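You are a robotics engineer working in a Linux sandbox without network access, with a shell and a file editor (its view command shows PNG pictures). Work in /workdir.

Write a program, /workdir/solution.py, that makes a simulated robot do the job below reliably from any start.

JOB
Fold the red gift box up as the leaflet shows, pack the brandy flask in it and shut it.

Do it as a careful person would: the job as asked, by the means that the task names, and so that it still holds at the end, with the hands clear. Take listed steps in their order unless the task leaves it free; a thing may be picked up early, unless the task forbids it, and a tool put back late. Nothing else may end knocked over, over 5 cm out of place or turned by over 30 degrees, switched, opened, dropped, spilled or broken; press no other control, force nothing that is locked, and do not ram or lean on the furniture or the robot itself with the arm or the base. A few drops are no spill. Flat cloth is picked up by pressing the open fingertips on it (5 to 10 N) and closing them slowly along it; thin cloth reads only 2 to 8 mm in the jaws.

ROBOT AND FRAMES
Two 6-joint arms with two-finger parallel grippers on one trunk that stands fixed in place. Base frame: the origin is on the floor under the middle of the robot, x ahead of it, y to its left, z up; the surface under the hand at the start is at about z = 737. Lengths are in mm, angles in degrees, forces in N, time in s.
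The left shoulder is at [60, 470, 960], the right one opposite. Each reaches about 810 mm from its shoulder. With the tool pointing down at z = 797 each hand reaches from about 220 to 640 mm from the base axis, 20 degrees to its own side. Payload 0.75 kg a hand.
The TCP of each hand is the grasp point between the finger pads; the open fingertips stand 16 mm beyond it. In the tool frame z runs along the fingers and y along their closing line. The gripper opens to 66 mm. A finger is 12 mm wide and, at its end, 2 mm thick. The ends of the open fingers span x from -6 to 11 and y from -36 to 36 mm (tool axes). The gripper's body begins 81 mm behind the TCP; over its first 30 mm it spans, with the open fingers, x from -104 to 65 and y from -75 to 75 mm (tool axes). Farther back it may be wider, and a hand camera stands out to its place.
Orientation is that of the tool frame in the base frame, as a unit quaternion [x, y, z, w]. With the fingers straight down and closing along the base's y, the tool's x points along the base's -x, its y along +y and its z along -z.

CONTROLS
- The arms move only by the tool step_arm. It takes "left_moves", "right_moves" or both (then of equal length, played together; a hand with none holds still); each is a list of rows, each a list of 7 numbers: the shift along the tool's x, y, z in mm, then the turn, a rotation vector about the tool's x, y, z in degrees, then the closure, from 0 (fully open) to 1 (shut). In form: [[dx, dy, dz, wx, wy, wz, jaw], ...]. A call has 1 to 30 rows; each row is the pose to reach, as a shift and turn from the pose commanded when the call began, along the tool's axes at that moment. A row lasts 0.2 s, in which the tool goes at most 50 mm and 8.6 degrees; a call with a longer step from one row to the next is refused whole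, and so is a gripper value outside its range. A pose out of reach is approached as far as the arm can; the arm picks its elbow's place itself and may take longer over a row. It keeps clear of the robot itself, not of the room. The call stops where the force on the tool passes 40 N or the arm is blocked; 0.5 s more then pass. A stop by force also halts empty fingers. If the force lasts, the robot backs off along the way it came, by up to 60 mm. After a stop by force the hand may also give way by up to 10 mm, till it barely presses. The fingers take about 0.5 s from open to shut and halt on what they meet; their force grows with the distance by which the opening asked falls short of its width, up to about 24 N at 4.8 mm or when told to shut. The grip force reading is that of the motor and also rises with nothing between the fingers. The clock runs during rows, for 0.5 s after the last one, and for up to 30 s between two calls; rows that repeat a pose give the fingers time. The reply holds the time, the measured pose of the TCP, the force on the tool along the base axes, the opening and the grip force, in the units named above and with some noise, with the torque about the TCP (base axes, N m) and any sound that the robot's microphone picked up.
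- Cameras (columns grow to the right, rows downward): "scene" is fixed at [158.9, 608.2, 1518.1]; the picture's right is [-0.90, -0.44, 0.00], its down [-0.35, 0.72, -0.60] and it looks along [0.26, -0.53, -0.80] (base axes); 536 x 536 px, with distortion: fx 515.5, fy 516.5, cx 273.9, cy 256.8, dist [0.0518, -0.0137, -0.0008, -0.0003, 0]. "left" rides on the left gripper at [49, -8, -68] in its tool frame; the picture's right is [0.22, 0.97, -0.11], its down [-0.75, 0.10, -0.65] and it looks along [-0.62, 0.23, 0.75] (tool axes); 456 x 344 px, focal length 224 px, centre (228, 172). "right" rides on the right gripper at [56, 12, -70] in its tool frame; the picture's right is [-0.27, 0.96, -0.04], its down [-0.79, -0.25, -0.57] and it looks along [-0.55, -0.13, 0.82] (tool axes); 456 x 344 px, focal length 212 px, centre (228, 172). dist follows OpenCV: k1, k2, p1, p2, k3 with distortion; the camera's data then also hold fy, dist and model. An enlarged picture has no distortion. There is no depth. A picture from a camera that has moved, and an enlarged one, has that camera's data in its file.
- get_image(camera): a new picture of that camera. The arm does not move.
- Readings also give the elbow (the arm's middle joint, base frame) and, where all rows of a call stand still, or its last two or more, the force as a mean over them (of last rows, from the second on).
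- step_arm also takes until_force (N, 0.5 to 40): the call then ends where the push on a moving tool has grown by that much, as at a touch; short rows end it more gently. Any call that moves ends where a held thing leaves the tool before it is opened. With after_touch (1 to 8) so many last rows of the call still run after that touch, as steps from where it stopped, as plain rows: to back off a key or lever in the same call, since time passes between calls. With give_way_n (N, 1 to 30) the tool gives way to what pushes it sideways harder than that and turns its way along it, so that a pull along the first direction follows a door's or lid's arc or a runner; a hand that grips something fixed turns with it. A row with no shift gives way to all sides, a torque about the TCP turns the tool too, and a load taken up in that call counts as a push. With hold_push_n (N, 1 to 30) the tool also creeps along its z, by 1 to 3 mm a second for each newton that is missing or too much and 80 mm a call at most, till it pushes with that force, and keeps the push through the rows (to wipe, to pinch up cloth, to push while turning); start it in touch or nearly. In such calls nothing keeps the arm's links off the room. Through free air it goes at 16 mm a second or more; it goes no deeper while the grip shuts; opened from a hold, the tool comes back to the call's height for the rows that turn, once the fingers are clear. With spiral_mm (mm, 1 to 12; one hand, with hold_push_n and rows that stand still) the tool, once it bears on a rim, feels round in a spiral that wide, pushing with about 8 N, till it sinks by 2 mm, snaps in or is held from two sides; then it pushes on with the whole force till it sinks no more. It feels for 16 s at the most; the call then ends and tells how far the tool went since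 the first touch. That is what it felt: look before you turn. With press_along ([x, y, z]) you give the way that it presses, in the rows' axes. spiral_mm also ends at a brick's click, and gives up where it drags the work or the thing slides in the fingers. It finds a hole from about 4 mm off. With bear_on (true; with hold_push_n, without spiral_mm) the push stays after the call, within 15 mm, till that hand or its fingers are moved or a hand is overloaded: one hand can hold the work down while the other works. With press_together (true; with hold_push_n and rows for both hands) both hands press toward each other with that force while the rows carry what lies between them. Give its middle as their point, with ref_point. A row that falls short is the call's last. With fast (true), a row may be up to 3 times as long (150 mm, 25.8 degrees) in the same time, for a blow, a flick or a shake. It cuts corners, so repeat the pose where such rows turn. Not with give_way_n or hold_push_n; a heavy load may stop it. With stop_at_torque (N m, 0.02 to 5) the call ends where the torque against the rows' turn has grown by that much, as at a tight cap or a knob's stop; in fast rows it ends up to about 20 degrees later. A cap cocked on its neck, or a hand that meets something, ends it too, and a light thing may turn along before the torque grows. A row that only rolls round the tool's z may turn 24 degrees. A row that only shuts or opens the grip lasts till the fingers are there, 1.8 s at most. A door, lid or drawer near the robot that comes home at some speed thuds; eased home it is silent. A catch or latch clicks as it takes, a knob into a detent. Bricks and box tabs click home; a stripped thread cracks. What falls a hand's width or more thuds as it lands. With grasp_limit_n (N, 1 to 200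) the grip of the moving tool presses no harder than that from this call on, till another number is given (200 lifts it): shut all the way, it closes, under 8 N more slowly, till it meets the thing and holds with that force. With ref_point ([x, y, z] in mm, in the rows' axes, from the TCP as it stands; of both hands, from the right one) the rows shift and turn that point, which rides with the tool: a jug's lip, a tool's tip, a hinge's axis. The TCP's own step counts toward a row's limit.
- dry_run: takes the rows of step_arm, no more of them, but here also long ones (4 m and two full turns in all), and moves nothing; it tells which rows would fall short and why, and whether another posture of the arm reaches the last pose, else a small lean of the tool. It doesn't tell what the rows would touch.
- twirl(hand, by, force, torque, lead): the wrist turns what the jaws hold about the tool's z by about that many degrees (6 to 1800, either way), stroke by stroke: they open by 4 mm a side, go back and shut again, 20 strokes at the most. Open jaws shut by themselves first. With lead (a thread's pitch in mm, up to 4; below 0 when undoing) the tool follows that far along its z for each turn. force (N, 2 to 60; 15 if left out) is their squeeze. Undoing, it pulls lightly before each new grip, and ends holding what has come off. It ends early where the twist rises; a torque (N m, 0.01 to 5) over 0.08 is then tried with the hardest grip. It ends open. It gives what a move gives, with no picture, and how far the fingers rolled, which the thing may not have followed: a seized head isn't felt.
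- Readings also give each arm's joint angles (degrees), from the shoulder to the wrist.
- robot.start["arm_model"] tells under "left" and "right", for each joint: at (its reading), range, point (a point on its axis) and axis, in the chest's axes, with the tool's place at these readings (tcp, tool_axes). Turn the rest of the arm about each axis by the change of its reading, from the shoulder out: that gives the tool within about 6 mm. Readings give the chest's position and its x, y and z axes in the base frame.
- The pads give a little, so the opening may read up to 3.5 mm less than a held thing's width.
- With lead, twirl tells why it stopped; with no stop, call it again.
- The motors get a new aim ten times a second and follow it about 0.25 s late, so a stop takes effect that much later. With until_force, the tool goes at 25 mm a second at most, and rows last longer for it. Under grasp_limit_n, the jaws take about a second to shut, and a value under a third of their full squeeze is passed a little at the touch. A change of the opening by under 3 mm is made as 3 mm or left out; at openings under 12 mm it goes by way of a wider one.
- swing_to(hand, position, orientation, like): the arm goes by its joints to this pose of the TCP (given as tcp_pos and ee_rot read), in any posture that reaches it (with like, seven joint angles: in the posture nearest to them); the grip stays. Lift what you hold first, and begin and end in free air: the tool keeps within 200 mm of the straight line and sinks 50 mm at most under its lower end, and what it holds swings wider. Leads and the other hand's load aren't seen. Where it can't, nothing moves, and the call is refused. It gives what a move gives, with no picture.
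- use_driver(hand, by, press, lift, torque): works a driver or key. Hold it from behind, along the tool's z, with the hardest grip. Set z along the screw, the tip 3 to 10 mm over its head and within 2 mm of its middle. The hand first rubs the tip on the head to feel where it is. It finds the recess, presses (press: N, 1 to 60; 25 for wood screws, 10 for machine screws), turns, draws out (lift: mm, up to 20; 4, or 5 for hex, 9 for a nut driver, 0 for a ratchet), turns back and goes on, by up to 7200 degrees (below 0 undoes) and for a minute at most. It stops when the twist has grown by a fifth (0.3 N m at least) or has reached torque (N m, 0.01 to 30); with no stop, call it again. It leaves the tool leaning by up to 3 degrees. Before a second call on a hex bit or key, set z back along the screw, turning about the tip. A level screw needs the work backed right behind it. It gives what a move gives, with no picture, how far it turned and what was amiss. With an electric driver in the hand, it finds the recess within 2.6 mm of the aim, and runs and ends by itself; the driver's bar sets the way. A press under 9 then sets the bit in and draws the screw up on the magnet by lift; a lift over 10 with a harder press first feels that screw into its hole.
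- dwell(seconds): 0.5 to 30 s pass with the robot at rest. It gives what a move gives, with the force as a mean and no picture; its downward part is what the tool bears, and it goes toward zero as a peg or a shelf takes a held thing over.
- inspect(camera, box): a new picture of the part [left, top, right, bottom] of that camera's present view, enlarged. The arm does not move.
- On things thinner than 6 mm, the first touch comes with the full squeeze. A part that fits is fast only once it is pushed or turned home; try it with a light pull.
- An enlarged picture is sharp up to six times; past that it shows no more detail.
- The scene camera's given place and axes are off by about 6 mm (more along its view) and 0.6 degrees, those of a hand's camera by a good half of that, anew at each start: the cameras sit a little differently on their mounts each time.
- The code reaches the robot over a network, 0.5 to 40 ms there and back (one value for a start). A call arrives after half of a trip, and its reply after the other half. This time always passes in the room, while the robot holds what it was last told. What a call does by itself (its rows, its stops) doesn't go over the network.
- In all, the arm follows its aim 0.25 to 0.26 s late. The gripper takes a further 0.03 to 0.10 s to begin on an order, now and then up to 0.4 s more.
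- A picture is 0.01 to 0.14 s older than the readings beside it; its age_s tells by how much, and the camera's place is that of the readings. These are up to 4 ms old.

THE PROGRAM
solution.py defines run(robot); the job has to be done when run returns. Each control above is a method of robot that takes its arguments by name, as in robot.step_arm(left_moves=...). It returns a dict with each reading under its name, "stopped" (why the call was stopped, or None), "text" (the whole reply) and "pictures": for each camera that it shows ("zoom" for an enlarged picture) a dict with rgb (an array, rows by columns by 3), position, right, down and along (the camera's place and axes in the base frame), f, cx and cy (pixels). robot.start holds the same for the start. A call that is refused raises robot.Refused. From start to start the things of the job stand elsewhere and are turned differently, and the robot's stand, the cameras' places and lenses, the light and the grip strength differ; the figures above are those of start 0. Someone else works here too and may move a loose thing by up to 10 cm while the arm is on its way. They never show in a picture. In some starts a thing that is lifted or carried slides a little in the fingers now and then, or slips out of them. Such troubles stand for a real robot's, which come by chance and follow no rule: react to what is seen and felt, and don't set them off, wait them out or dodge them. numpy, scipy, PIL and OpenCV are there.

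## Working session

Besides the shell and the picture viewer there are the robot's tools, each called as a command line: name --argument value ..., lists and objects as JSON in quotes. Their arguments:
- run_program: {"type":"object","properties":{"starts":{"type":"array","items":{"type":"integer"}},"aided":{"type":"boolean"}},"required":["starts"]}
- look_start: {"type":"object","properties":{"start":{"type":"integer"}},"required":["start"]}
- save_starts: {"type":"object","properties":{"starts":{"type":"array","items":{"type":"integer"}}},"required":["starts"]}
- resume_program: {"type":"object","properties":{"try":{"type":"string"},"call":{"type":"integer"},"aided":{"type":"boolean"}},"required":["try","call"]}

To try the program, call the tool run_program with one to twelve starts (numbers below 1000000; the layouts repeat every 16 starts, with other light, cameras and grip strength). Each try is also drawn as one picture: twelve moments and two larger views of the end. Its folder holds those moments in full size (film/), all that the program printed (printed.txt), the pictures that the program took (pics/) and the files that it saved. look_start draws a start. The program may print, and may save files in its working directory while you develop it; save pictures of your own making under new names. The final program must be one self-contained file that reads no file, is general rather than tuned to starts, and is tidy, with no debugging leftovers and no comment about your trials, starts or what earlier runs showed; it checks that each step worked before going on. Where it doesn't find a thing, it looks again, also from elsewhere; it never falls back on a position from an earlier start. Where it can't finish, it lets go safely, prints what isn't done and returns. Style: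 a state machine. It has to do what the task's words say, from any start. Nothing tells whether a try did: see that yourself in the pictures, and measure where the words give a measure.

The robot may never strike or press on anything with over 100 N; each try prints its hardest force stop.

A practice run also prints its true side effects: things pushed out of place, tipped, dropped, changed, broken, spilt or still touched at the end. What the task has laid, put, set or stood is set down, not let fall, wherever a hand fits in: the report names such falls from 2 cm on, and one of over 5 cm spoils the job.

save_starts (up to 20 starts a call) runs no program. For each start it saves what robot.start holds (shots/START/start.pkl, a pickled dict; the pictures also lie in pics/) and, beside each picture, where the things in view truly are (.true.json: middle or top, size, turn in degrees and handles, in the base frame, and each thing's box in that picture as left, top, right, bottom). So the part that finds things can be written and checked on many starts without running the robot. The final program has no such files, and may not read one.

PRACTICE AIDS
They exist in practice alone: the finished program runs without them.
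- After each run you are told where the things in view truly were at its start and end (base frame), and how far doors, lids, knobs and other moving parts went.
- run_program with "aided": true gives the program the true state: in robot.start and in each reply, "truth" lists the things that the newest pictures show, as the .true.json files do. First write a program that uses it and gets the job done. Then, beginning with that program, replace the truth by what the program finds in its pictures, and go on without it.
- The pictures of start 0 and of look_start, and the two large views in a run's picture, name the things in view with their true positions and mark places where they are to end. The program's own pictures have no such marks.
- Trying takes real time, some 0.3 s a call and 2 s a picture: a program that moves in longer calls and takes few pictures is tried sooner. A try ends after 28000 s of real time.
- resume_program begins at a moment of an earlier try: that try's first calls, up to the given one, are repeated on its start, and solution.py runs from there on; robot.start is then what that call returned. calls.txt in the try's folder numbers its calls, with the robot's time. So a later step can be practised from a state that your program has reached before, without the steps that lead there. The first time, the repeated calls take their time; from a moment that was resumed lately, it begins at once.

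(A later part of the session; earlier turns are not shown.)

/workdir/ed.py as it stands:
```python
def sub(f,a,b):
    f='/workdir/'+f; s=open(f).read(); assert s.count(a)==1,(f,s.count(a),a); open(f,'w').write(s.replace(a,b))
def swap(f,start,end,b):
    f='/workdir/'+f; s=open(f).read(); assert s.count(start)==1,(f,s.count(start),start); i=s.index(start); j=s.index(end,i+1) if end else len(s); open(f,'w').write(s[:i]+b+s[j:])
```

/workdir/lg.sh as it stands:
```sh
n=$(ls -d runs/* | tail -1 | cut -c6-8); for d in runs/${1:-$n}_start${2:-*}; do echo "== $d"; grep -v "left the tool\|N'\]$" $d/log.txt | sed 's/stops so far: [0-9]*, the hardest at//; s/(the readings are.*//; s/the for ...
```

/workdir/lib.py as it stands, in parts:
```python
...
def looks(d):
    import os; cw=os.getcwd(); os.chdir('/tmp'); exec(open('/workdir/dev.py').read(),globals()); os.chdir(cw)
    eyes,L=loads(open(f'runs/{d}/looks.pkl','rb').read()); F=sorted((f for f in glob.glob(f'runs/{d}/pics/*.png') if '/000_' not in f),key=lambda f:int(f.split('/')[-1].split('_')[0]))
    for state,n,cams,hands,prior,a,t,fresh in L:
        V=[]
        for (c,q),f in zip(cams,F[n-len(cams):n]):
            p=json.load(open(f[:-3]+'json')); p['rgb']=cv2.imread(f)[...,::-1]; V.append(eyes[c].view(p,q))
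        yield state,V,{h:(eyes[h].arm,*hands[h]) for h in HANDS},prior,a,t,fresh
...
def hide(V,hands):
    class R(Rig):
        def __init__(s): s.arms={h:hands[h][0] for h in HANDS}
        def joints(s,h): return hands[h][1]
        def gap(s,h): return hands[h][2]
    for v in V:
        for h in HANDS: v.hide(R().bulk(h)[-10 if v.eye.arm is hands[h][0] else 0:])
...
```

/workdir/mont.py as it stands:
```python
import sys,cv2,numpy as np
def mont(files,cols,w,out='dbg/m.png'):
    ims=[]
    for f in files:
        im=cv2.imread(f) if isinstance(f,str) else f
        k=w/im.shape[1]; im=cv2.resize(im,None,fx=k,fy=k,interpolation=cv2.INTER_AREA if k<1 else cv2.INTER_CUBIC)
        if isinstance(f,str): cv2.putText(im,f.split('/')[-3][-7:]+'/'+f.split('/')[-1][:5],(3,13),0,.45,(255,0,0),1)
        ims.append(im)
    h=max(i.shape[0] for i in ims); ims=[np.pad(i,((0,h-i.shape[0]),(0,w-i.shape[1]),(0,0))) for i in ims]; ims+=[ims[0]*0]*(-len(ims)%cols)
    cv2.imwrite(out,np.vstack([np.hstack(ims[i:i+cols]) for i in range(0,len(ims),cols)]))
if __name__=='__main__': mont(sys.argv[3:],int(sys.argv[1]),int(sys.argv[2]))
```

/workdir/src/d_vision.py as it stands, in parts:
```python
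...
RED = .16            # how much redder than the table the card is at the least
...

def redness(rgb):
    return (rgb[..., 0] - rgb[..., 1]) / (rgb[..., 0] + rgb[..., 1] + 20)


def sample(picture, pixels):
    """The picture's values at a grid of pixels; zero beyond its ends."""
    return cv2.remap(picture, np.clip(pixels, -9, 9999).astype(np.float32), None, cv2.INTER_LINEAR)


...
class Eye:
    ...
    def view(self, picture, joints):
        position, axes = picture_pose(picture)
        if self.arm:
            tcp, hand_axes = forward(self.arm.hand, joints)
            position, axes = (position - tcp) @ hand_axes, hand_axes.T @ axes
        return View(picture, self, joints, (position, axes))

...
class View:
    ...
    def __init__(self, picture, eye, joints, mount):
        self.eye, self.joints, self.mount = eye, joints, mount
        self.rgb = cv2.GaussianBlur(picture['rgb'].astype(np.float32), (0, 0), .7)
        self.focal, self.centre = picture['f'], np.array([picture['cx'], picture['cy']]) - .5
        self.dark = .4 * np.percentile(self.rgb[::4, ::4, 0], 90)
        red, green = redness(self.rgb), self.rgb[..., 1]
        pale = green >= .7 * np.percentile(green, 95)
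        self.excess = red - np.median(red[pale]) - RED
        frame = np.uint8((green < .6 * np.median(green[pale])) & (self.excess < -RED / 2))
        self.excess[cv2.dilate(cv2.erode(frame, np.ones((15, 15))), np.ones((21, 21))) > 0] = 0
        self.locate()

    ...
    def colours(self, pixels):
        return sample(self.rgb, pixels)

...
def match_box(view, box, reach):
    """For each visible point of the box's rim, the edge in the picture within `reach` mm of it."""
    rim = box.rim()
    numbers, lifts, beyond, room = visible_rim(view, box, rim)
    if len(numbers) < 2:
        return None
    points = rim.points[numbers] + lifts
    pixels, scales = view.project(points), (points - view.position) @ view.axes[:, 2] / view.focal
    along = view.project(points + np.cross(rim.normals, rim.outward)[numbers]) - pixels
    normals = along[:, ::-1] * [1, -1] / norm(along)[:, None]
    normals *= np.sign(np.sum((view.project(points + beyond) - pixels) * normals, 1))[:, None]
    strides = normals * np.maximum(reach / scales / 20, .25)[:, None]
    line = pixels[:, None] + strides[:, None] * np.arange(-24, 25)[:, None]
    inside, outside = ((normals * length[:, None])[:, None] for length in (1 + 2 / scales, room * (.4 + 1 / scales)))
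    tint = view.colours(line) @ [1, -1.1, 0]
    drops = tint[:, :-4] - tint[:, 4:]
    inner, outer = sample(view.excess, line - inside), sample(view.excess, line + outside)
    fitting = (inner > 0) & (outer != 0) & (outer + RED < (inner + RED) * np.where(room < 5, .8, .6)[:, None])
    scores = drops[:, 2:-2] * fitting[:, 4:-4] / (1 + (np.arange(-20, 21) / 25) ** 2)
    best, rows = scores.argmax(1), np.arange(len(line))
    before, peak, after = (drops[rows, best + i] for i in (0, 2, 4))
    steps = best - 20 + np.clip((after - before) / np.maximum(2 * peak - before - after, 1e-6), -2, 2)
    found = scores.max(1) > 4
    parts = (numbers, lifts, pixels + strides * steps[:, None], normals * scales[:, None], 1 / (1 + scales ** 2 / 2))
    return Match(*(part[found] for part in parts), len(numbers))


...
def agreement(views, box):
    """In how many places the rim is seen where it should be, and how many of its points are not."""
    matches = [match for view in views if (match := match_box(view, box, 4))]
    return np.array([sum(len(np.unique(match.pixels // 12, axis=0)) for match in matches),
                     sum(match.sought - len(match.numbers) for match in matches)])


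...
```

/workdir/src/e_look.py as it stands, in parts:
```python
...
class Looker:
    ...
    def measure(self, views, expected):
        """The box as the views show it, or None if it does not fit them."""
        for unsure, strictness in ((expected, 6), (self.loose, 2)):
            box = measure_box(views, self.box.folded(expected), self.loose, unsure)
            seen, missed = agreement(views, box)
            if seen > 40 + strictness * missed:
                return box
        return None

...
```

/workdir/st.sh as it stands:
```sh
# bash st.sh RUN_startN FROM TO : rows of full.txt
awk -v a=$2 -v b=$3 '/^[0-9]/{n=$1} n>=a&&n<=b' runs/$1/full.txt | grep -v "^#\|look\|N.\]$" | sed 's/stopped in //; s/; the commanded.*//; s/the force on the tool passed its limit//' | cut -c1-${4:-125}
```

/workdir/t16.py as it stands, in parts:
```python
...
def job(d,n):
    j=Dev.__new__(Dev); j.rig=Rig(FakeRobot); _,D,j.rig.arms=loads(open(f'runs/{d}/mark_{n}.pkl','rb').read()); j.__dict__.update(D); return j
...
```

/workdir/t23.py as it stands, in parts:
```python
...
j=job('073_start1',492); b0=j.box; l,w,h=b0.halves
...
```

View /workdir/dbg/m.png

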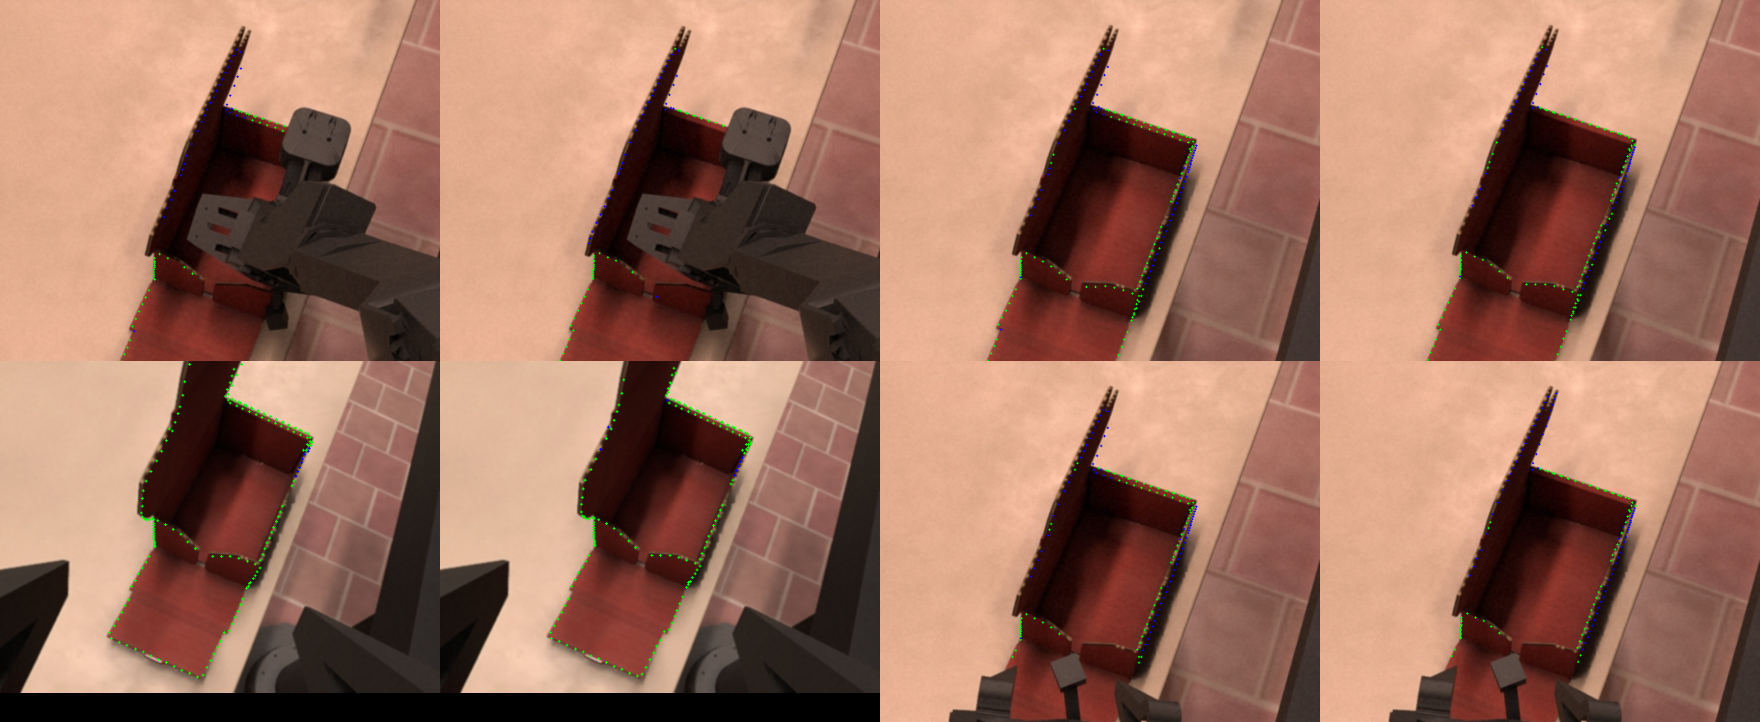

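```bash
cd /workdir && cat lib.py t21.py; cat > t24.py <<'EOF'
"""agreement at the true box for all stored looks of a run"""
from lib import *
import glob
for d in sorted(glob.glob('runs/%s_start*'%sys.argv[1])):
    d=d[5:]; R=[]
    for state,V,hands,prior,(ex,loose),t,fresh in looks(d):
        if t is None: continue
        hide(V,hands); R.append(agreement(V,t))
    R=np.array(R); m=R[:,0]-2*R[:,1]
    print(d,len(R),R.mean(0).round(),'min margins',np.sort(m)[:5],flush=True)
EOF
time python t24.py 076
```

```text
import json,pickle,glob,time,sys
for f in sorted(glob.glob('/workdir/src/*.py')): exec(open(f).read())
from mont import mont
np.set_printoptions(precision=1,suppress=True,linewidth=200)
def truth(s):
    D={}
    for c in ('scene','left','right'):
        T=json.load(open(f'shots/{s}/pics/000_{c}.true.json')); T=T if isinstance(T,list) else T['things']
        for t in T: D[t['name']]=t
    return D
def load(d):
    start,rec,T=pickle.load(open(d+'/rec.pkl','rb')); eyes={c:Eye(c,start,Arm(c) if c in HANDS else None) for c in (*HANDS,'scene')}
    V=[eyes[c].view(p,q) for c,p,q,*_ in rec]
    for v in V: hide([v],{h:(eyes[h].arm,v.joints if v.eye is eyes[h] else np.array([-15.*SIDE[h],-15,105,0,90,0]),66) for h in HANDS})
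    return eyes,V,T
LAY=[(340,188,739,-1,191,107,52,429,-128,159),(386,-28,744,-14,188,98,45,417,-240,-163),(344,239,746,19,177,111,54,519,-239,-21),(276,203,743,15,176,107,53,449,6,12),(289,98,745,-9,194,111,48,391,-246,98),(345,131,749,36,179,101,46,611,-40,-65),(430,172,734,22,188,100,46,504,-69,79),(256,6,746,-39,185,95,48,244,-251,-52),(257,127,740,9,187,106,52,360,-132,-105),(356,178,739,-44,178,111,52,286,-142,-27),(320,106,735,42,178,106,47,334,-264,29),(348,141,746,-4,193,93,48,360,-122,92),(405,159,737,25,179,105,53,466,-223,-19),(325,136,743,-16,183,101,52,273,-199,48),(366,102,748,1,188,106,54,475,-140,167),(325,116,741,4,190,98,45,440,-109,-63)]
class FakeRobot: start=pickle.load(open('/workdir/shots/1/start.pkl','rb'))
def looks(d):
    import os; cw=os.getcwd(); os.chdir('/tmp'); exec(open('/workdir/dev.py').read(),globals()); os.chdir(cw)
    eyes,L=loads(open(f'runs/{d}/looks.pkl','rb').read()); F=sorted((f for f in glob.glob(f'runs/{d}/pics/*.png') if '/000_' not in f),key=lambda f:int(f.split('/')[-1].split('_')[0]))
    for state,n,cams,hands,prior,a,t,fresh in L:
        V=[]
        for (c,q),f in zip(cams,F[n-len(cams):n]):
            p=json.load(open(f[:-3]+'json')); p['rgb']=cv2.imread(f)[...,::-1]; V.append(eyes[c].view(p,q))
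        yield state,V,{h:(eyes[h].arm,*hands[h]) for h in HANDS},prior,a,t,fresh
def draw(v,b=None,col=(0,255,0)):
    o=v.rgb[...,::-1].astype('uint8').copy()
    if b:
        r=b.rim(); k=b.hits(v.position,r.points,r.panels)>norm(r.points-v.position)-2
        for u in v.project(r.points[k]):
            if np.abs(u).max()<2000: cv2.circle(o,tuple(int(x) for x in u.round()),1,col,-1)
    return o
def hide(V,hands):
    class R(Rig):
        def __init__(s): s.arms={h:hands[h][0] for h in HANDS}
        def joints(s,h): return hands[h][1]
        def gap(s,h): return hands[h][2]
    for v in V:
        for h in HANDS: v.hide(R().bulk(h)[-10 if v.eye.arm is hands[h][0] else 0:])
ab=lambda n:''.join(w[0] for w in n.split()) if ' ' in n else n
"""agreement of true fits and of wrong fits"""
from lib import *
rng=np.random.default_rng(0)
for d in sys.argv[1:]:
  R=[];Wr=[]
  for i,(state,V,hands,prior,(ex,loose),t,fresh) in enumerate(looks(d)):
    if t is None: continue
    hide(V,hands)
    b=measure_box(V,prior,loose,ex); g=agreement(V,b); e=np.r_[b.origin[:2]-t.origin[:2],b.yaw-t.yaw]
    bad=[f"{ab(k)}:{b.angles[k]:.0f}/{v:.0f}" for k,v in t.angles.items() if abs(v-b.angles[k])>(12 if 'inner' in k or 'ear' in k else 6) and k in fresh and k in loose]
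    R.append(f"{g[0]:.0f}/{g[1]:.0f}"+('*' if g[0]<=40+4*g[1] else '')+(f"[{i} {e} {' '.join(bad)}]" if bad or np.abs(e).max()>3.5 else ''))
    if i%4==0:
      p=prior.moved(*(np.r_[prior.origin[:2],prior.yaw]+[40,-45,15])); b=measure_box(V,p,loose,ex); g=agreement(V,b)
      if norm(b.origin-t.origin)>8: Wr.append(f"{g[0]:.0f}/{g[1]:.0f}")
  print(d,*R); print(' wrong',*Wr)
076_start10 37 [119.  12.] min margins [31 48 54 57 60]
076_start11 34 [142.  10.] min margins [-75  73  73  93  94]
076_start12 34 [150.  47.] min margins [-43 -35 -29 -21 -17]
076_start13 36 [131.   8.] min margins [54 54 59 65 72]
076_start14 20 [131.   8.] min margins [ 8 29 74 83 95]
076_start15 37 [133.   9.] min margins [50 56 64 72 75]
076_start2 39 [123.  21.] min margins [-9  4  7  9 18]
076_start3 30 [120.   8.] min margins [68 71 73 73 75]
076_start4 34 [150.  10.] min margins [79 81 89 90 92]
076_start5 37 [146.   8.] min margins [89 91 94 98 99]
076_start7 34 [131.  11.] min margins [38 58 58 63 64]
076_start9 35 [178.  15.] min margins [104 107 108 110 111]
real	0m12.612s
user	0m12.007s
sys	0m0.264s
```

```bash
cd /workdir && cp -r src old/src_ctx12 && cat > e.py <<'EOF'
from ed import *
f='src/d_vision.py'
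sub(f,'''def redness(rgb):
    return (rgb[..., 0] - rgb[..., 1]) / (rgb[..., 0] + rgb[..., 1] + 20)


''','')
sub(f,'''        red, green = redness(self.rgb), self.rgb[..., 1]
        pale = green >= .7 * np.percentile(green, 95)
        self.excess = red - np.median(red[pale]) - RED
''','''        red, green = self.rgb[..., 0], self.rgb[..., 1]
        pale = green >= .7 * np.percentile(green, 95)
        red = red * np.median((green[pale] + 1) / (red[pale] + 1))
        self.tint = red - green
        self.excess = self.tint / (red + green + 20) - RED
''')
sub(f,"tint = view.colours(line) @ [1, -1.1, 0]","tint = sample(view.tint, line)")
EOF
python e.py; grep -n "redness" src/*.py; python t24.py 076; sed -i 's/self.tint = red - green/self.tint = red - 1.05 * green/; s/self.excess = self.tint \//self.excess = (red - green) \//' src/d_vision.py; python t24.py 076
```

```text
076_start10 37 [119.  13.] min margins [31 48 53 55 59]
076_start11 34 [143.  10.] min margins [-68  76  81  88  94]
076_start12 34 [166.  24.] min margins [55 57 60 63 68]
076_start13 36 [132.   8.] min margins [52 58 62 65 72]
076_start14 20 [131.   9.] min margins [ 5 29 68 80 94]
076_start15 37 [132.  11.] min margins [37 56 63 64 71]
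076_start2 39 [126.  15.] min margins [27 28 30 33 45]
076_start3 30 [120.   8.] min margins [68 68 70 73 73]
076_start4 34 [150.  11.] min margins [73 74 81 87 92]
076_start5 37 [147.   8.] min margins [91 94 95 96 98]
076_start7 34 [131.  12.] min margins [38 58 62 64 65]
076_start9 35 [178.  15.] min margins [ 90 102 107 109 111]
076_start10 37 [120.  12.] min margins [32 48 57 57 58]
076_start11 34 [144.   9.] min margins [-62  77  81  95  95]
076_start12 34 [168.  21.] min margins [73 76 83 86 87]
076_start13 36 [132.   7.] min margins [52 58 64 66 72]
076_start14 20 [131.   8.] min margins [10 29 76 83 95]
076_start15 37 [133.   9.] min margins [51 56 63 70 75]
076_start2 39 [127.  15.] min margins [29 31 35 36 44]
076_start3 30 [120.   8.] min margins [66 67 68 74 74]
076_start4 34 [150.  10.] min margins [81 81 87 88 92]
076_start5 37 [147.   8.] min margins [94 94 95 95 98]
076_start7 34 [131.  11.] min margins [38 58 65 66 71]
076_start9 35 [178.  15.] min margins [102 106 107 109 111]
```

```bash
cd /workdir && sed -i 's/red - 1.05 \* green/red - 1.1 * green/' src/d_vision.py; echo "1.1"; python t24.py 076 | cut -c10-; sed -i 's/(red + green + 20) - RED/(red + green + 12) - RED/' src/d_vision.py; echo "+12";  python t24.py 076 | cut -c10-
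```

```text
1.1
10 37 [120.  12.] min margins [32 47 54 57 57]
11 34 [144.   9.] min margins [-61  77  81  95  95]
12 34 [169.  20.] min margins [77 77 87 87 88]
13 36 [133.   7.] min margins [52 58 63 65 73]
14 20 [131.   8.] min margins [ 9 29 75 85 94]
15 37 [133.   9.] min margins [54 56 64 72 75]
2 39 [127.  14.] min margins [29 30 35 37 47]
3 30 [120.   8.] min margins [65 67 68 74 75]
4 34 [150.  10.] min margins [84 87 89 91 92]
5 37 [147.   8.] min margins [94 95 96 97 99]
7 34 [131.  10.] min margins [39 58 66 67 73]
9 35 [178.  15.] min margins [102 107 109 110 112]
+12
10 37 [120.  12.] min margins [32 45 54 57 57]
11 34 [144.   9.] min margins [-55  77  79  95  95]
12 34 [169.  20.] min margins [73 79 83 87 87]
13 36 [134.   7.] min margins [48 65 65 67 73]
14 20 [131.   9.] min margins [ 9 29 73 83 94]
15 37 [133.   8.] min margins [56 64 67 74 79]
2 39 [127.  14.] min margins [29 30 36 37 48]
3 30 [120.   8.] min margins [67 67 68 74 75]
4 34 [150.  10.] min margins [84 84 86 89 92]
5 37 [148.   8.] min margins [91 91 95 98 99]
7 34 [132.  10.] min margins [39 58 66 71 73]
9 35 [178.  15.] min margins [ 98 107 109 112 112]
```

```bash
cd /workdir && sed -i 's/(red + green + 12) - RED/(red + green + 20) - RED/' src/d_vision.py; sed -i 's/g\[0\]<=40+4\*g\[1\]/g[0]<=40+2*g[1]/' t21.py; (python t21.py 076_start12 076_start10 > /tmp/a.txt &  python t21.py 076_start2 076_start11 > /tmp/b.txt; wait); cat /tmp/a.txt /tmp/b.txt; grep -l "find_blank" t*.py
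```

```text
076_start12 229/1 17/305*[1 [20. 52. 12.] ] 235/5 201/4 211/1 201/2 209/5 212/4 141/4 140/21 144/13 149/21 211/12 169/5 177/9 184/6[15 [ 1. -2.  1.] lfe:74/88] 128/3[16 [ 1. -1.  0.] lfe:74/88] 127/11 121/7[18 [ 1. -1.  0.] lfe:74/87] 181/26 196/30[20 [ 1. -1.  0.] ri:84/97] 147/35 20/129*[22 [-21.  83.  15.] lid:-1/7 lfe:23/87 lbe:-8/86 lw:-8/0 lo:11/0 li:53/15 rw:114/1 ro:117/90] 181/16 185/26 149/31 19/163*[26 [-22.  83.  14.] tuck:80/1 lfe:23/87 lbe:-8/86 li:59/15 rw:-6/1 ro:116/90] 177/23 110/21 123/7 111/11 184/32 196/31 174/32
 wrong 57/224 36/235 35/181 53/240 18/247 54/208 40/176 17/286 45/220
076_start10 9/237*[0 [36. 78.  9.] ] 143/22 121/26 147/25 153/4 104/4 112/5 107/4 105/6 111/4 143/8 151/9 147/4 149/5 156/4 132/4 148/2 104/3 88/2 83/4 96/16 90/9 110/11[22 [-0. -2. -1.] tuck:59/72] 108/9 123/6 109/10 110/4[26 [-1.  1. -1.] tuck:56/72] 154/14[27 [-1.  0. -1.] tuck:57/72] 113/11[28 [-0.  1. -1.] tuck:45/93 lw:102/118] 83/18 101/5 104/2 113/7 96/7[33 [-1.  1. -1.] rw:74/87] 98/4[34 [-1.  1. -1.] rw:75/87] 97/4[35 [-1. -2. -1.] rw:76/87] 101/6[36 [-1.  1. -1.] rw:75/87]
 wrong 8/245 30/166 27/145 24/249 27/206 1/100 30/306 7/199 33/199 23/142
076_start2 20/183*[0 [-3. 45. 25.] ] 198/6 143/2 179/2 166/7 141/3 145/4 118/9 118/7 122/6 167/4 156/7 161/7 158/8 139/9 122/4 117/3 104/8 118/11 104/12[19 [2. 4. 0.] ] 114/3[20 [2. 0. 0.] lo:31/24 li:93/58] 96/2 94/4 117/4 136/6 154/7 138/21 151/8 162/5 104/5[29 [1. 4. 0.] rw:44/58] 209/38 163/50[31 [ 1.  1. -0.] tuck:73/91] 123/16 94/12 114/12 104/7 73/3 81/6 71/2
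 wrong 14/185 36/177 36/152 27/268 25/156 21/159 24/250 22/301 14/188 16/188
076_start11 180/2 170/1 173/4 140/5 139/4 154/4 168/2 182/5 194/4 147/6 155/9 156/3 122/6[12 [1. 0. 0.] lw:-6/1] 109/6[13 [1. 1. 0.] lw:-8/1] 144/1 118/4 112/12 157/4 166/6 177/4 138/7 146/8 169/5 179/5 170/3 144/9 108/11[26 [ 0. -2.  0.] tuck:64/92] 94/11[27 [ 2. -1.  1.] tuck:65/89] 119/7 120/8 136/7[30 [0. 2. 0.] lw:116/102] 106/7 106/8 107/3
 wrong 23/234 31/132 53/167 21/274 31/247 21/306 38/278 6/157 10/135
t10.py
```

```bash
cd /workdir && for s in 4 10 15 5 11 7; do bash lg.sh 076 $s | grep -v "^ *look" | sed 's/ *look.*//' | tr '\n' ' ' | cut -c1-1100; echo; done
```

```text
== runs/076_start4 #0 things; box [289.  98. 743.] -8 [195. 111.  48.] flask (array([ 390., -245.]), 100) leaf [600. 135.] -7 edge 185 #91 table; #111 table; #112 blank; #152 walls; #192 ears; #228 ears; #268 side;   TEXT 290 ['heard: click'] #306 side;   TEXT 341 ['heard: click'] #357 tuck; #376 wing; #390 wing; #423 flask; #457 flask; #458 in; #518 lid;   TROUBLE 519 ['shut_box', 'back_up', 'go', 'go'] the right hand cannot reach [433.  26. 759.] #531 lid;   TROUBLE 532 ['shut_box', 'back_up', 'go', 'go'] the right hand cannot reach [433.  26. 759.] #544 lid;   TROUBLE 545 ['shut_box', 'back_up', 'go', 'go'] the right hand cannot reach [436.  13. 764.] #557 lid;  

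== runs/076_start10 #0 things; box [321. 102. 732.] 42 [178. 105.  47.] flask (array([ 330., -268.]), 30) leaf [545.  35.] -3 edge 190 #84 table; #102 table; #103 blank; #119 blank; #163 walls; #205 ears; #242 ears; #292 side;   TEXT 311 ['heard: click'] #327 side;   TEXT 362 ['heard: click'] #378 tuck; #397 wing; #411 wing; #444 flask; #477 flask; #478 in; #538 lid;   TROUBLE 539 ['shut_box', 'back_up', 'go', 'go'] the right hand cannot reach [433.   3. 759.] #551 lid;   TROUBLE 552 ['shut_box', 'back_up', 'go', 'go'] the right hand cannot reach [433.   3. 759.] #564 lid;   TROUBLE 565 ['shut_box', 'back_up', 'go', 'go'] the right hand cannot reach [433.   3. 759.] #577 lid;  

== runs/076_start15 #0 things; box [319. 116. 739.] 4 [191.  98.  45.] flask (array([ 430., -110.]), -70) leaf [580. 115.] -13 edge 185 #84 table; #104 table; #105 blank; #161 walls; #206 ears; #243 ears; #293 side;   TEXT 312 ['heard: click'] #327 side; #380 tuck; #398 wing; #412 wing; #446 flask; #481 flask; #482 in; #552 lid;   TEXT 583 ["right hand out of reach, approached as far as the arm can: row 1 (row 1: the arm would meet the robot's body; short by 5.0 mm and 0.0 degrees)"]   TROUBLE 583 ['shut_box', 'insert_tuck', 'go', 'go'] a pose was out of reach   TEXT 589 ["right hand out of reach, approached as far as the arm can: row 1 (row 1: the arm would meet the robot's body; short by 15.0 mm and 1.0 degrees)"] #598 lid; #621 None;  

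== runs/076_start5 #0 things; box [342. 131. 747.] 36 [180. 101.  45.] flask (array([605., -42.]), -80) leaf [585. 370.] 15 edge 235 #73 table;   TROUBLE 85 ['clear_table', 'move_flask_aside', 'carry_flask', 'go'] the left hand cannot reach [ 474. -167.  774.] #99 table; #145 table; #165 table; #166 blank; #182 blank; #225 walls; #267 ears; #304 ears; #344 side;   TEXT 363 ['heard: click'] #378 side; #430 tuck; #448 wing; #462 wing; #496 flask; #530 flask; #531 in; #591 lid; #639 None;  

== runs/076_start11 #0 things; box [347. 142. 743.] -4 [194.  92.  48.] flask (array([ 358., -122.]), 100) leaf [680. 175.] -14 edge 215 #81 table; #101 table; #102 blank; #162 walls; #206 ears; #242 ears; #282 side;   TEXT 302 ['heard: click'] #317 side;   TEXT 352 ['heard: click'] #365 tuck; #383 wing; #397 wing; #430 flask; #461 flask; #518 flask; #519 in; #580 lid; #614 None;  

== runs/076_start7 #0 things; box [258.   5. 743.] -40 [185.  94.  48.] flask (array([ 242., -250.]), -50) leaf [570. 150.] -13 edge 130 #95 table; #111 table; #112 blank; #154 walls; #210 ears; #257 ears; #300 side;   TEXT 322 ['heard: click'] #339 side;   TEXT 378 ['heard: click'] #394 tuck; #412 wing; #426 wing; #459 flask; #493 flask; #494 in; #554 lid; #599 None;  
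```

```bash
cd /workdir && sed -i 's/((expected, 6), (self.loose, 2))/((expected, 6), (self.loose, 1.2))/' src/e_look.py; cat t16.py t20.py; cat src/g_plan.py
```

```text
from lib import *
import os; cw=os.getcwd(); os.chdir('/tmp'); exec(open('/workdir/dev.py').read(),globals()); os.chdir(cw)
def job(d,n):
    j=Dev.__new__(Dev); j.rig=Rig(FakeRobot); _,D,j.rig.arms=loads(open(f'runs/{d}/mark_{n}.pkl','rb').read()); j.__dict__.update(D); return j
if __name__=='__main__':
  j=job('071_start4',320); h=j.box.size[2]; print(j.box.origin,j.box.yaw,[j.rig.arms[k].offsets for k in HANDS])
  for x,y,yaw in ((*j.box.origin[:2],j.box.yaw),(357,15,0),(357,15,-5),(357,15,5)):
    b=j.box.moved(x,y,yaw)
    for hand in HANDS:
        w=b.way(hand,*j.fork((-3.01,h-34),(-3,h-34))); print(round(x),hand,j.rig.arms[hand].solve(w.tip,w.axes))
def pic_view(j,d,name):
    """a stored, not enlarged hand picture as a calibrated view"""
    p=json.load(open(f'runs/{d}/pics/{name}.json')); cam=name.split('_')[1]; p['rgb']=cv2.imread(f'runs/{d}/pics/{name}.png')[...,::-1]
    pos,ax=picture_pose(p); e=j.eyes[cam]; A=ax@e.mount[1].T
    return e.view(p,inverse(cam,pos-A@e.mount[0],A))
from t16 import *
for d in sys.argv[1:]:
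    eyes,L=loads(open(f'runs/{d}/looks.pkl','rb').read())
    print(d,*[f"{t.origin[0]:.0f},{t.origin[1]:.0f},{t.yaw:.0f}" for st,_,_,_,_,_,t,_ in L if st[:4] in('pack','guid','shut')])
# ---------------------------------------------------------------- planning

GYRATION = 115.       # the lever with which the table's friction resists a turn of the flat blank
STIFF_REACH = 260.    # nearer to its base than this, an arm is too stiff to feel along the table
Grip = namedtuple('Grip', 'hand flip tilt along')


def flask_way(flask, grip, gap):
    return Way(flask.origin + rz(flask.yaw) @ [grip.along, 0, 11], tool(flask.yaw + grip.flip, grip.tilt, 180), gap)


def flask_points(flask):
    return flask.origin + (BLOCK_GRID[1::3, [1, 0, 2]] * [63, 27, 0]) @ rz(flask.yaw).T


def gap_between(points, others):
    return cdist(points[:, :2], others[:, :2]).min()


def bearing(hand, point):
    return atan2(*(point - shoulder(hand))[1::-1])


class Planner(Folder):
    """Chooses places and grips that are within reach and clear of everything."""

    def ease(self, hand, *ways):
        return self.rig.arms[hand].ease(*ways)

    def on_table(self, points):
        """How far the outermost of the points is inside the table's edge."""
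        cells = np.int32(np.round((points[:, :2] - [TABLE_X[0, 0], TABLE_Y[0, 0]]) / CELL))
        return self.table[tuple(np.clip(cells, 0, np.array(self.table.shape) - 1).T)].min()

    def off_leaflet(self, points):
        """How far the nearest of the points is from the leaflet's foot and all that is behind it."""
        x, y, _ = ((points - self.leaflet.origin) @ rz(self.leaflet.yaw)).T
        return np.maximum(-x - 8, np.abs(y) - LEAFLET_WIDTH / 2).min()

    def work_place(self, flat):
        """Where the blank is best rolled, or the box best worked on: midway between the arms, as far as there is room."""
        l, w, h = self.box.halves
        front = np.array([[-h - 20, 60, 0], [-h - 20, -60, 0]] if flat else [[-w, l, 0], [-w, -l, 0]])

        def cost(place):
            rear = Box(place.origin, 0, place.size).rim().points if flat else place.origin + [[w + 110, l + 40, 0]]
            return (norm(place.origin[:2] - ([335, 0] if flat else [302 + w, 15])) + 3 * max(0, 10 - self.on_table(place.origin + front))
                    + 5 * max(0, 22 - self.off_leaflet(rear)))

        return min((self.box.moved(x, y, 0) for x in range(285, 385, 5) for y in range(-30, 31, 15)), key=cost)

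    def pin_spot(self, blank, hand):
        """Where the hand can best pin the blank, and how easy that is."""
        spots = [blank.way(hand, (GRIP_X - .7 * blank.angles['back'], y, 7), tool(heading, 45, 0), 60 - y / 5)
                 for y in (0, 70, 130) for heading in (-90, -60, -120, -150)]
        eases = [min(self.ease(hand, spot, backed(raised(spot, 50), 70)), 18) for spot in spots]
        return spots[np.argmax(eases)], max(eases)

    def scoop_ease(self, blank, hand):
        edge = blank.size[2]
        ways = (self.spatula(edge + 10, 100), self.spatula(edge + 8, 1, STEEP), self.spatula(edge, 1), self.flap_grip(42))
        tip = blank.way(hand, *ways[1]).tip
        ease = min(self.ease(hand, *(blank.way(hand, *way) for way in ways)), self.on_table(tip[None]),
                   (norm((tip - shoulder(hand))[:2]) - STIFF_REACH) / 4)
        return min(ease, self.pin_spot(blank, OTHER[hand])[1]) if ease > 0 else ease

    def slide_route(self, hand):
        """The places through which the hand can best slide the blank to where it is rolled."""
        start, goal = (np.r_[place.origin[:2], place.yaw] for place in (self.box, self.work_place(True)))
        routes = []
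        for detour in product((0, -25, -50), (0, -40, 40), (0, -12, 12)):
            middle = (start + goal) / 2 + detour
            places = [self.box.moved(*place) for place in (*np.linspace(start, middle, 5)[1:], *np.linspace(middle, goal, 5)[1:])]
            ease = self.ease(hand, *(place.way(hand, *self.flap_grip(42, lift=6)) for place in places))
            crowding = sum(max(0, 20 - self.off_leaflet(place.rim().points)) for place in places)
            routes.append((min(ease, 12) - crowding / 3 - norm(detour) / 100, places))
        return max(routes, key=lambda route: route[0])[1]

    def nudge_route(self):
        """A hand and the way on which it pushes the blank's edge, so that a side flap comes within easy reach."""
        rim, routes = self.box.rim(), []
        middle, crowded = rim.points.mean(0), min(self.off_leaflet(rim.points), 10)
        for point, outward in zip(rim.points[::5], rim.outward[::5]):
            if gap_between((point + 30 * outward)[None], rim.points) < 27 or on_blank(
                    self.box.size, *self.box.local('left', point + 30 * outward)[:2]):
                continue
            hand = min(HANDS, key=lambda hand: norm(point - shoulder(hand)))
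            tilt = np.clip((norm(point - shoulder(hand)) - 480) / 3, 0, 45)
            axes = turn(np.cross(outward, UP) * max(20 - tilt, 0)) @ tool(bearing(hand, point), tilt, 180)
            lever = point - middle
            spin = np.degrees(np.cross(outward, lever)[2] / (GYRATION ** 2 + lever @ lever))
            place, tip = self.box, point
            ways, room = [Way(tip + 16 * outward, axes, 0), Way(tip + 4 * outward, axes, 0, -UP)], 20
            for distance in range(25, 151, 25):
                tip = tip - 25 * rz(spin * distance) @ outward
                turned = rz(spin * distance)
                place = place.moved(*(tip + turned @ (self.box.origin - point))[:2], self.box.yaw + spin * distance)
                ways.append(Way(tip + turned @ outward * 4, axes, 0, -UP))
                room = min(room, self.off_leaflet(place.rim().points) - crowded + 15, self.on_table(place.origin[None]) - 50,
                           self.on_table(np.array([ways[0].tip, tip])), self.ease(hand, ways[0], ways[-1]) + 5)
                if room < 10:
                    break
                gain = min(room, max(self.scoop_ease(place, scooper) for scooper in HANDS))
                routes.append((gain - norm([*(place.origin[:2] - [340, 0]), 4 * place.yaw]) / 30, hand, list(ways)))
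        if not routes:
            raise Trouble('the flat box lies out of reach')
        return max(routes, key=lambda route: route[0])[1:]

    def grip_ease(self, flask, grip):
        way = flask_way(flask, grip, OPEN)
        return min(self.ease(grip.hand, backed(way, 90), way), self.off_leaflet(hand_points(*way[:3])),
                   hand_distance(*way[:3], self.box.rim().points) + 10)

    def carrying_ease(self, flask, goal, grip):
        ways = [blend(flask_way(flask, grip, 54), flask_way(goal, grip, 54), t) for t in np.linspace(0, 1, 7)]
        return self.ease(grip.hand, *ways, backed(ways[-1], 90))

    def packing_grip(self, flask):
        """How easily, and by which grip, the right hand can bring the flask to the box."""
        beside = np.array([330, -225, flask.origin[2]])
        return max((min(self.grip_ease(flask, grip), self.carrying_ease(flask, Place(beside, 90 - grip.flip), grip)), grip)
                   for grip in (Grip('right', flip, 20, -15) for flip in (0, 180)))

    def flask_room(self, flask):
        """How far the flask lies from where the hands and the blank go."""
        x, y, _ = (flask_points(flask) - self.rolling.origin).T
        room = np.minimum(np.maximum(x - 125, np.abs(y) - 345), np.maximum(x - 290, np.abs(y) - 180)).min()
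        return min(room, gap_between(flask_points(flask), self.box.rim().points) - 40)

    def parking_move(self):
        """A grip and a place that bring the flask out of the way, or at least toward the right hand."""
        z, rim = self.box.origin[2], self.box.rim().points
        spots = [np.array([x, y, z]) for x in range(300, 600, 20) for y in range(-460, 0, 30)]
        places = [Place(spot, bearing('right', spot) + yaw) for spot in spots for yaw in range(-90, 90, 30)]
        merits = []
        for place in places:
            points = flask_points(place)
            if min(self.on_table(points), self.off_leaflet(points), gap_between(points, rim)) > 25:
                merits.append((min(self.packing_grip(place)[0], 15) + min(self.flask_room(place), 20) / 2, place))
        grips = [Grip(*grip) for grip in product(HANDS, (0, 180), (0, 20, 40, 54), (-15, -40))]
        grip = max(grips, key=lambda grip: min(self.grip_ease(self.flask, grip), 12) + 10 * (grip.hand == 'right')
                   - grip.tilt / 20 + grip.along / 8)
        least = min(self.ease(grip.hand, flask_way(self.flask, grip, 54)) - 2, 5)
        for _, place in sorted(merits, key=lambda merit: -merit[0]):
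            for goal in (place, Place(place.origin, place.yaw + 180)):
                if self.carrying_ease(self.flask, goal, grip) >= least:
                    return grip, goal
        raise Trouble('there is no place to put the flask aside')
```

```bash
cd /workdir && bash st.sh 076_start5 592 639 120 | grep -v "settle\|ready\|insert_tuck+[47]\|back_up+7"; echo; bash st.sh 076_start15 553 621 120 | grep -v "settle\|ready\|insert_tuck+[47]\|back_up+7"
```

```text
593 back_up+6 [ 2 -0 1] t0 r 67,25,19 g0 F17
597 back_up+8 [-3 -1 -2] t0 r 55,18,1 g0 F20
604 insert_tuck+3 [-0 0 0] t0 l -59,-15,131 g36 F11 r 59,14,1 g0 F14
605 insert_tuck+5 lid=54 tuck=122 [1 0 0] t0 l -12,-14,88 g37 F16 r 59,14,1 g0 F13
609 insert_tuck+8 lid=62 tuck=109 [1 0 0] t0 l -23,-15,76 g36 F10 r 59,14,1 g0 F13
613 insert_tuck+8 tuck=112 [1 0 0] t0 l -23,-15,74 g36 F7 r 59,14,1 g0 F13
617 insert_tuck+8 lid=68 [1 0 1] t0 l -24,-17,67 g36 F6 r 59,14,1 g0 F13
621 insert_tuck+8 lid=72 tuck=121 [1 0 0] t0 l -24,-15,58 g35 F5 r 59,14,1 g0 F14
622 insert_tuck+9 tuck=107 [-7 -4 -2] t0 l -37,-18,65 g35 F14 r 59,14,1 g0 F14
623 press_lid+7 tuck=101 [-13 -2 -1] t0 l -45,-16,66 g51 F10 r 59,14,1 g0 F14
624 press_lid+8 lid=88 tuck=92 [-13 -2 -1] t0 l -48,-16,50 g51 F10 r 59,14,1 g0 F14
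625 press_lid+9 [-13 -2 -1] t0 l -48,-16,50 g51 F9 r 59,14,1 g0 F13
626 withdraw+4 [-14 -1 -1] t0 l -55,112,150 g50 F10 r 59,14,1 g0 F14
627 withdraw+4 [-14 -1 -1] t0 l -56,113,150 g50 F10 r 84,180,97 g0 F13

554 back_up+6 [ 1 -1 0] t0 l 66,24,18 g0 F12
558 back_up+8 [-5 -1 3] t0 l 51,16,3 g0 F18
565 insert_tuck+3 [ 2 -1 -0] t0 l 59,12,3 g0 F16 r -53,-15,139 g34 F15
569 insert_tuck+5 lid=49 tuck=123 [ 2 -2 -0] t0 l 60,12,2 g0 F17 r -6,-13,89 g34 F21
573 insert_tuck+8 lid=61 tuck=113 [ 3 -2 1] t0 l 60,12,3 g0 F17 r -18,-12,76 g34 F16
577 insert_tuck+8 lid=65 [ 2 -0 -1] t0 l 60,12,3 g0 F17 r -21,-16,71 g34 F14
578 insert_tuck+8 lid=69 tuck=110 [ 2 -0 -1] t0 l 60,12,3 g0 F17 r -24,-16,66 g34 F6
582 insert_tuck+8 lw=88 lid=76 rw=88 [ 2 -0 -1] t0 l 60,12,3 g0 F16 r -25,-17,57 g34 F7
  TEXT 583 ["right hand out of reach, approached as far as the arm can: row 1 (row 1: the arm would meet the robot's bod
583 insert_tuck+9 tuck=107 [ 2 -0 -1] t0 l 60,12,3 g0 F16 r -26,-17,56 g34 F7
  TROUBLE 583 ['shut_box', 'insert_tuck', 'go', 'go'] a pose was out of reach
585 withdraw+4 [ 2 -0 -1] t0 l 60,12,3 g0 F6 r -27,-17,56 g34 F7
586 lift_off+3 [-3 -1 -4] t0 l 58,7,9 g15 F9 r -32,-19,56 g34 F7
587 lift_off+7 [-3 -1 -4] t0 l 91,73,129 g16 F6 r -32,-19,56 g34 F8
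  TEXT 589 ["right hand out of reach, approached as far as the arm can: row 1 (row 1: the arm would meet the robot's bod
589 withdraw+4 [-3 -1 -4] t0 r -32,-19,56 g34 F7
590 lift_off+7 lid=72 tuck=101 [11 -4 3] t0 r -14,11,191 g34 F7
600 back_up+6 [ 1 -0 1] t0 l 67,24,16 g0 F10
603 back_up+8 [-5 -1 4] t0 l 51,16,3 g0 F17
610 press_lid+6 [-1 -2 3] t0 l 56,15,3 g0 F16 r -37,-16,110 g50 F16
611 press_lid+7 lid=76 [-1 -2 3] t0 l 55,15,3 g0 F17 r -43,-15,67 g50 F7
612 press_lid+8 lid=92 tuck=88 [-2 -2 3] t0 l 56,15,3 g0 F17 r -47,-14,48 g50 F7
613 press_lid+9 [-2 -2 3] t0 l 56,15,3 g0 F17 r -47,-14,48 g51 F11
614 withdraw+4 [-2 -2 3] t0 l 55,15,3 g0 F18 r -50,115,148 g50 F13
615 withdraw+4 [-2 -2 3] t0 l 81,181,102 g0 F11 r -50,115,148 g50 F12
```

```bash
cd /workdir && python t20.py $(ls runs | grep 076 | grep -v "t3$\|t14$\|t12$") | cut -c10-200; cat t23.py; cat > t25.py <<'EOF'
from t16 import *
import re
for s in (2,5,7,9,11,13,15):
    d=f'076_start{s}'; n=max(int(f.split('_')[-1][:-4]) for f in glob.glob(f'runs/{d}/mark_*')); j=job(d,n); print(s,round(j.box.angles['lid'],1),j.known['lid'],j.known.get('brandy flask',{}).get('centre'),j.known['']['centre'])
EOF
python t25.py
```

```text
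10 357,18,-0 358,18,1 358,18,1 356,19,2 355,23,3 356,25,5 356,28,8 356,30,12 352,35,14 352,35,14 352,35,14 352,35,14
11 349,17,-0 349,17,-0 349,16,-0 349,16,-0 349,18,-0 348,18,-0 347,20,1 347,23,3 348,27,6 346,31,8 340,30,5 328,27,4
13 351,17,1 349,15,1 349,15,1 348,16,1 347,17,2 347,18,2 348,19,2 351,20,4 347,20,3 342,20,-0 327,17,-5
15 351,16,-0 354,15,2 354,15,2 353,18,3 350,21,4 350,25,6 351,30,9 352,38,12 324,67,-0 324,67,-0 318,67,3 327,64,6 321,63,9 320,63,9
2 352,14,-0 353,14,-0 353,14,-0 352,16,1 351,17,1 352,17,1 352,18,2 353,18,2 353,20,2 350,20,2 332,15,-1
4 354,16,-0 355,17,-0 355,17,-0 353,18,2 351,22,2 352,26,3 354,30,5 357,35,7 357,39,10 357,39,10 357,39,10 357,39,10
5 349,16,0 349,16,0 349,16,0 348,18,0 347,20,1 347,22,2 347,24,4 349,28,6 344,30,5 339,29,2 325,28,1 325,28,1
7 353,15,0 352,13,-1 352,13,-1 351,16,0 350,19,1 351,20,1 351,22,1 352,21,3 353,22,3 349,22,2 336,20,-2
9 356,12,0 358,12,0 358,12,0 357,14,1 357,14,1 356,14,1 357,15,3 359,16,4 356,18,6 352,17,4 338,11,2
from t16 import *
j=job('073_start1',492); b0=j.box; l,w,h=b0.halves
for lean,yy,roll in ((32,-25,180),(20,-25,180),(10,-25,180),(0,-25,180),(10,0,180),(-10,0,180),(55,-25,180)):
  def lf(front,rear,push):
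    across=rear-front; axes=ry(-atan2(across[2],across[0]))@tool(-90,lean,roll)
    return (front+rear)/2+[0,yy,0]-6*axes[:,0],axes,norm(across),push
  j.lid_fork=lf; o=[]
  for x,y in ((335,15),(355,40)):
   for yaw in (-4,4,12,20):
    j.box=b0.moved(x,y,yaw); e=[]
    for hand in HANDS:
        W=[j.box.way(hand,*w) for w in (j.astride(50,out=60),j.astride(50),j.astride(58),j.astride(64),j.astride(70),j.astride(76),j.astride(78,depth=.25))]
        e.append(round(j.ease(hand,*W)))
    o.append(e)
  B=j.box.way('left',np.array([w+1,30,2]),tool(-115,49,90),0)
  print(lean,yy,*o,'hands',[round(hand_distance(*x[:3],hand_points(*B[:3]))) for x in W])
2 92.0 91.1 [331.0, 5.0, 760.0] [329.0, 11.0, 746.0]
5 89.0 87.9 [328.0, 24.0, 763.0] [327.0, 28.0, 749.0]
7 92.0 90.6 [334.0, 21.0, 760.0] [334.0, 23.0, 746.0]
9 92.0 91.2 [339.0, 8.0, 753.0] [338.0, 12.0, 739.0]
11 93.0 90.5 [331.0, 24.0, 760.0] [330.0, 26.0, 746.0]
13 93.0 91.3 [323.0, 14.0, 757.0] [323.0, 16.0, 743.0]
15 93.0 91.5 [327.0, 58.0, 755.0] [327.0, 63.0, 741.0]
```

```bash
cd /workdir; for s in 2 7 9 11 13; do echo == $s; grep "insert_tuck+[89]\|press_lid+[78]" runs/076_start$s/full.txt | tail -4| cut -c1-110; done; for s in 15 13 10; do echo; grep -A7 "set_lid" runs/076_start$s/full.txt | grep -v look | head -9 | cut -c1-125; done
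```

```text
== 2
598 insert_tuck+8 lid=73 [ 0 1 -0] t0 l -24,-16,66 g46 F9 r 66,14,3 g0 F17
599 insert_tuck+9 tuck=101 [-15 -7 -2] t0 l -41,-25,76 g46 F13 r 66,14,3 g0 F16
600 press_lid+7 [-19 -5 -2] t0 l -45,-22,78 g49 F7 r 66,14,3 g0 F17
601 press_lid+8 lid=91 tuck=88 [-19 -4 -2] t0 l -49,-19,59 g49 F8 r 66,14,3 g0 F17
== 7
585 insert_tuck+9 tuck=101 [-3 -2 -3] t0 l -32,-17,64 g37 F9 r 58,13,1 g0 F15
586 insert_tuck+9 [-3 -2 -3] t0 l -32,-17,66 g37 F10 r 58,13,1 g0 F15
587 press_lid+7 [-9 -1 -4] t0 l -43,-16,67 g51 F9 r 58,13,1 g0 F22
588 press_lid+8 lid=90 tuck=90 [-10 -1 -4] t0 l -45,-15,53 g51 F10 r 59,13,1 g0 F21
== 9
555 insert_tuck+8 lid=74 [ 1 -1 -0] t0 l -26,-16,62 g42 F6 r 64,15,1 g0 F10
556 insert_tuck+9 tuck=101 [-10 -9 -2] t0 l -42,-22,72 g42 F11 r 64,15,1 g0 F10
557 press_lid+7 [-14 -8 -2] t0 l -48,-20,74 g49 F10 r 64,15,1 g0 F11
558 press_lid+8 lid=90 tuck=89 [-14 -8 -2] t0 l -52,-17,55 g49 F5 r 64,15,1 g0 F12
== 11
602 insert_tuck+8 lid=74 [2 2 0] t0 l -20,-16,57 g38 F7 r 57,10,2 g0 F12
603 insert_tuck+9 tuck=100 [-6 -3 -3] t0 l -32,-19,64 g38 F13 r 57,10,2 g0 F11
604 press_lid+7 [-12 -1 -1] t0 l -41,-17,66 g49 F11 r 57,10,2 g0 F11
605 press_lid+8 lid=90 tuck=90 [-12 -1 -1] t0 l -44,-17,53 g51 F9 r 57,10,2 g0 F11
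== 13
597 insert_tuck+8 lid=73 [2 0 1] t0 l -22,-17,63 g44 F11 r 62,16,2 g0 F16
598 insert_tuck+9 tuck=100 [-5 -6 -1] t0 l -34,-23,70 g42 F8 r 62,15,2 g0 F17
599 press_lid+7 [-13 -3 -4] t0 l -44,-20,73 g49 F10 r 62,15,2 g0 F16
600 press_lid+8 lid=91 tuck=88 [-13 -3 -4] t0 l -47,-19,57 g49 F8 r 62,15,2 g0 F16

530 set_lid+9 lw=138 lid=76 rw=88 [-5 14 -1] t0 l -9,83,55 g23 F4 r -48,107,106 g50 F11
531 withdraw+4 lw=134 [-5 14 -1] t0 l -9,83,54 g23 F3 r -51,143,136 g50 F9
532 set_lid+12 [-5 14 -1] t0 l -9,82,55 g23 F5 r -51,143,136 g50 F10
533 set_lid+12 [-7 11 -2] t0 l -12,80,56 g22 F4 r -51,143,136 g50 F11
534 set_lid+12 [-7 11 -2] t0 l -12,80,56 g22 F2 r -51,143,136 g50 F9
535 set_lid+13 [-7 11 -2] t0 l -12,80,56 g22 F2 r -51,143,136 g50 F10
  TEXT 536 ['stopped in row 8 (left hand): the held thing left the tool; the commanded pose is now the measured one']
536 withdraw+4 lw=103 lid=45 [-26 30 -12] t0 l -0,109,87 g22 F2 r -51,143,136 g50 F2
537 withdraw+4 lw=89 rw=85 [-27 30 -11] t0 l -1,113,89 g21 F10 r -52,143,135 g50 F7

554 set_lid+9 front=89 lw=89 lid=76 rw=88 tuck=71 [ 0 1 -2] t0 l -9,78,63 g22 F4 r -51,104,112 g50 F10
555 withdraw+4 [ 0 1 -2] t0 l -9,78,63 g22 F5 r -52,142,144 g50 F9
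556 set_lid+12 [ 0 2 -2] t0 l -9,78,63 g22 F4 r -53,142,144 g50 F8
557 set_lid+12 [-1 2 -2] t0 l -10,78,63 g20 F6 r -53,142,144 g50 F8
558 set_lid+12 lw=92 [-2 1 -2] t0 l -11,77,64 g21 F8 r -53,142,144 g50 F9
559 set_lid+13 [-2 1 -2] t0 l -11,77,64 g21 F8 r -53,142,144 g50 F9
560 withdraw+4 lw=88 [-3 -1 -1] t0 l 3,152,132 g20 F9 r -53,142,144 g50 F8
#566 shut the lid
567 ready+1 lid=51 [2 1 0] t0 r 81,156,75 g0 F11

526 set_lid+9 lw=98 lid=77 rw=88 tuck=72 [-1 3 0] t0 l -10,75,59 g21 F7 r -48,102,114 g50 F11
527 withdraw+4 [-1 3 0] t0 l -10,75,59 g21 F6 r -48,139,147 g50 F10
528 set_lid+12 [-0 2 0] t0 l -10,74,59 g21 F13 r -49,139,147 g50 F10
529 set_lid+12 [-0 2 1] t0 l -11,74,59 g21 F10 r -49,139,147 g50 F10
530 set_lid+12 [-0 2 1] t0 l -11,74,59 g21 F8 r -49,139,147 g50 F10
531 set_lid+13 [-0 2 1] t0 l -11,74,59 g21 F8 r -49,139,147 g50 F10
532 withdraw+4 lw=87 lid=55 [-3 4 2] t0 l -0,152,125 g21 F9 r -49,139,147 g50 F11
#538 shut the lid
539 ready+1 [ 1 -1 1] t0 r 83,155,75 g0 F18
```

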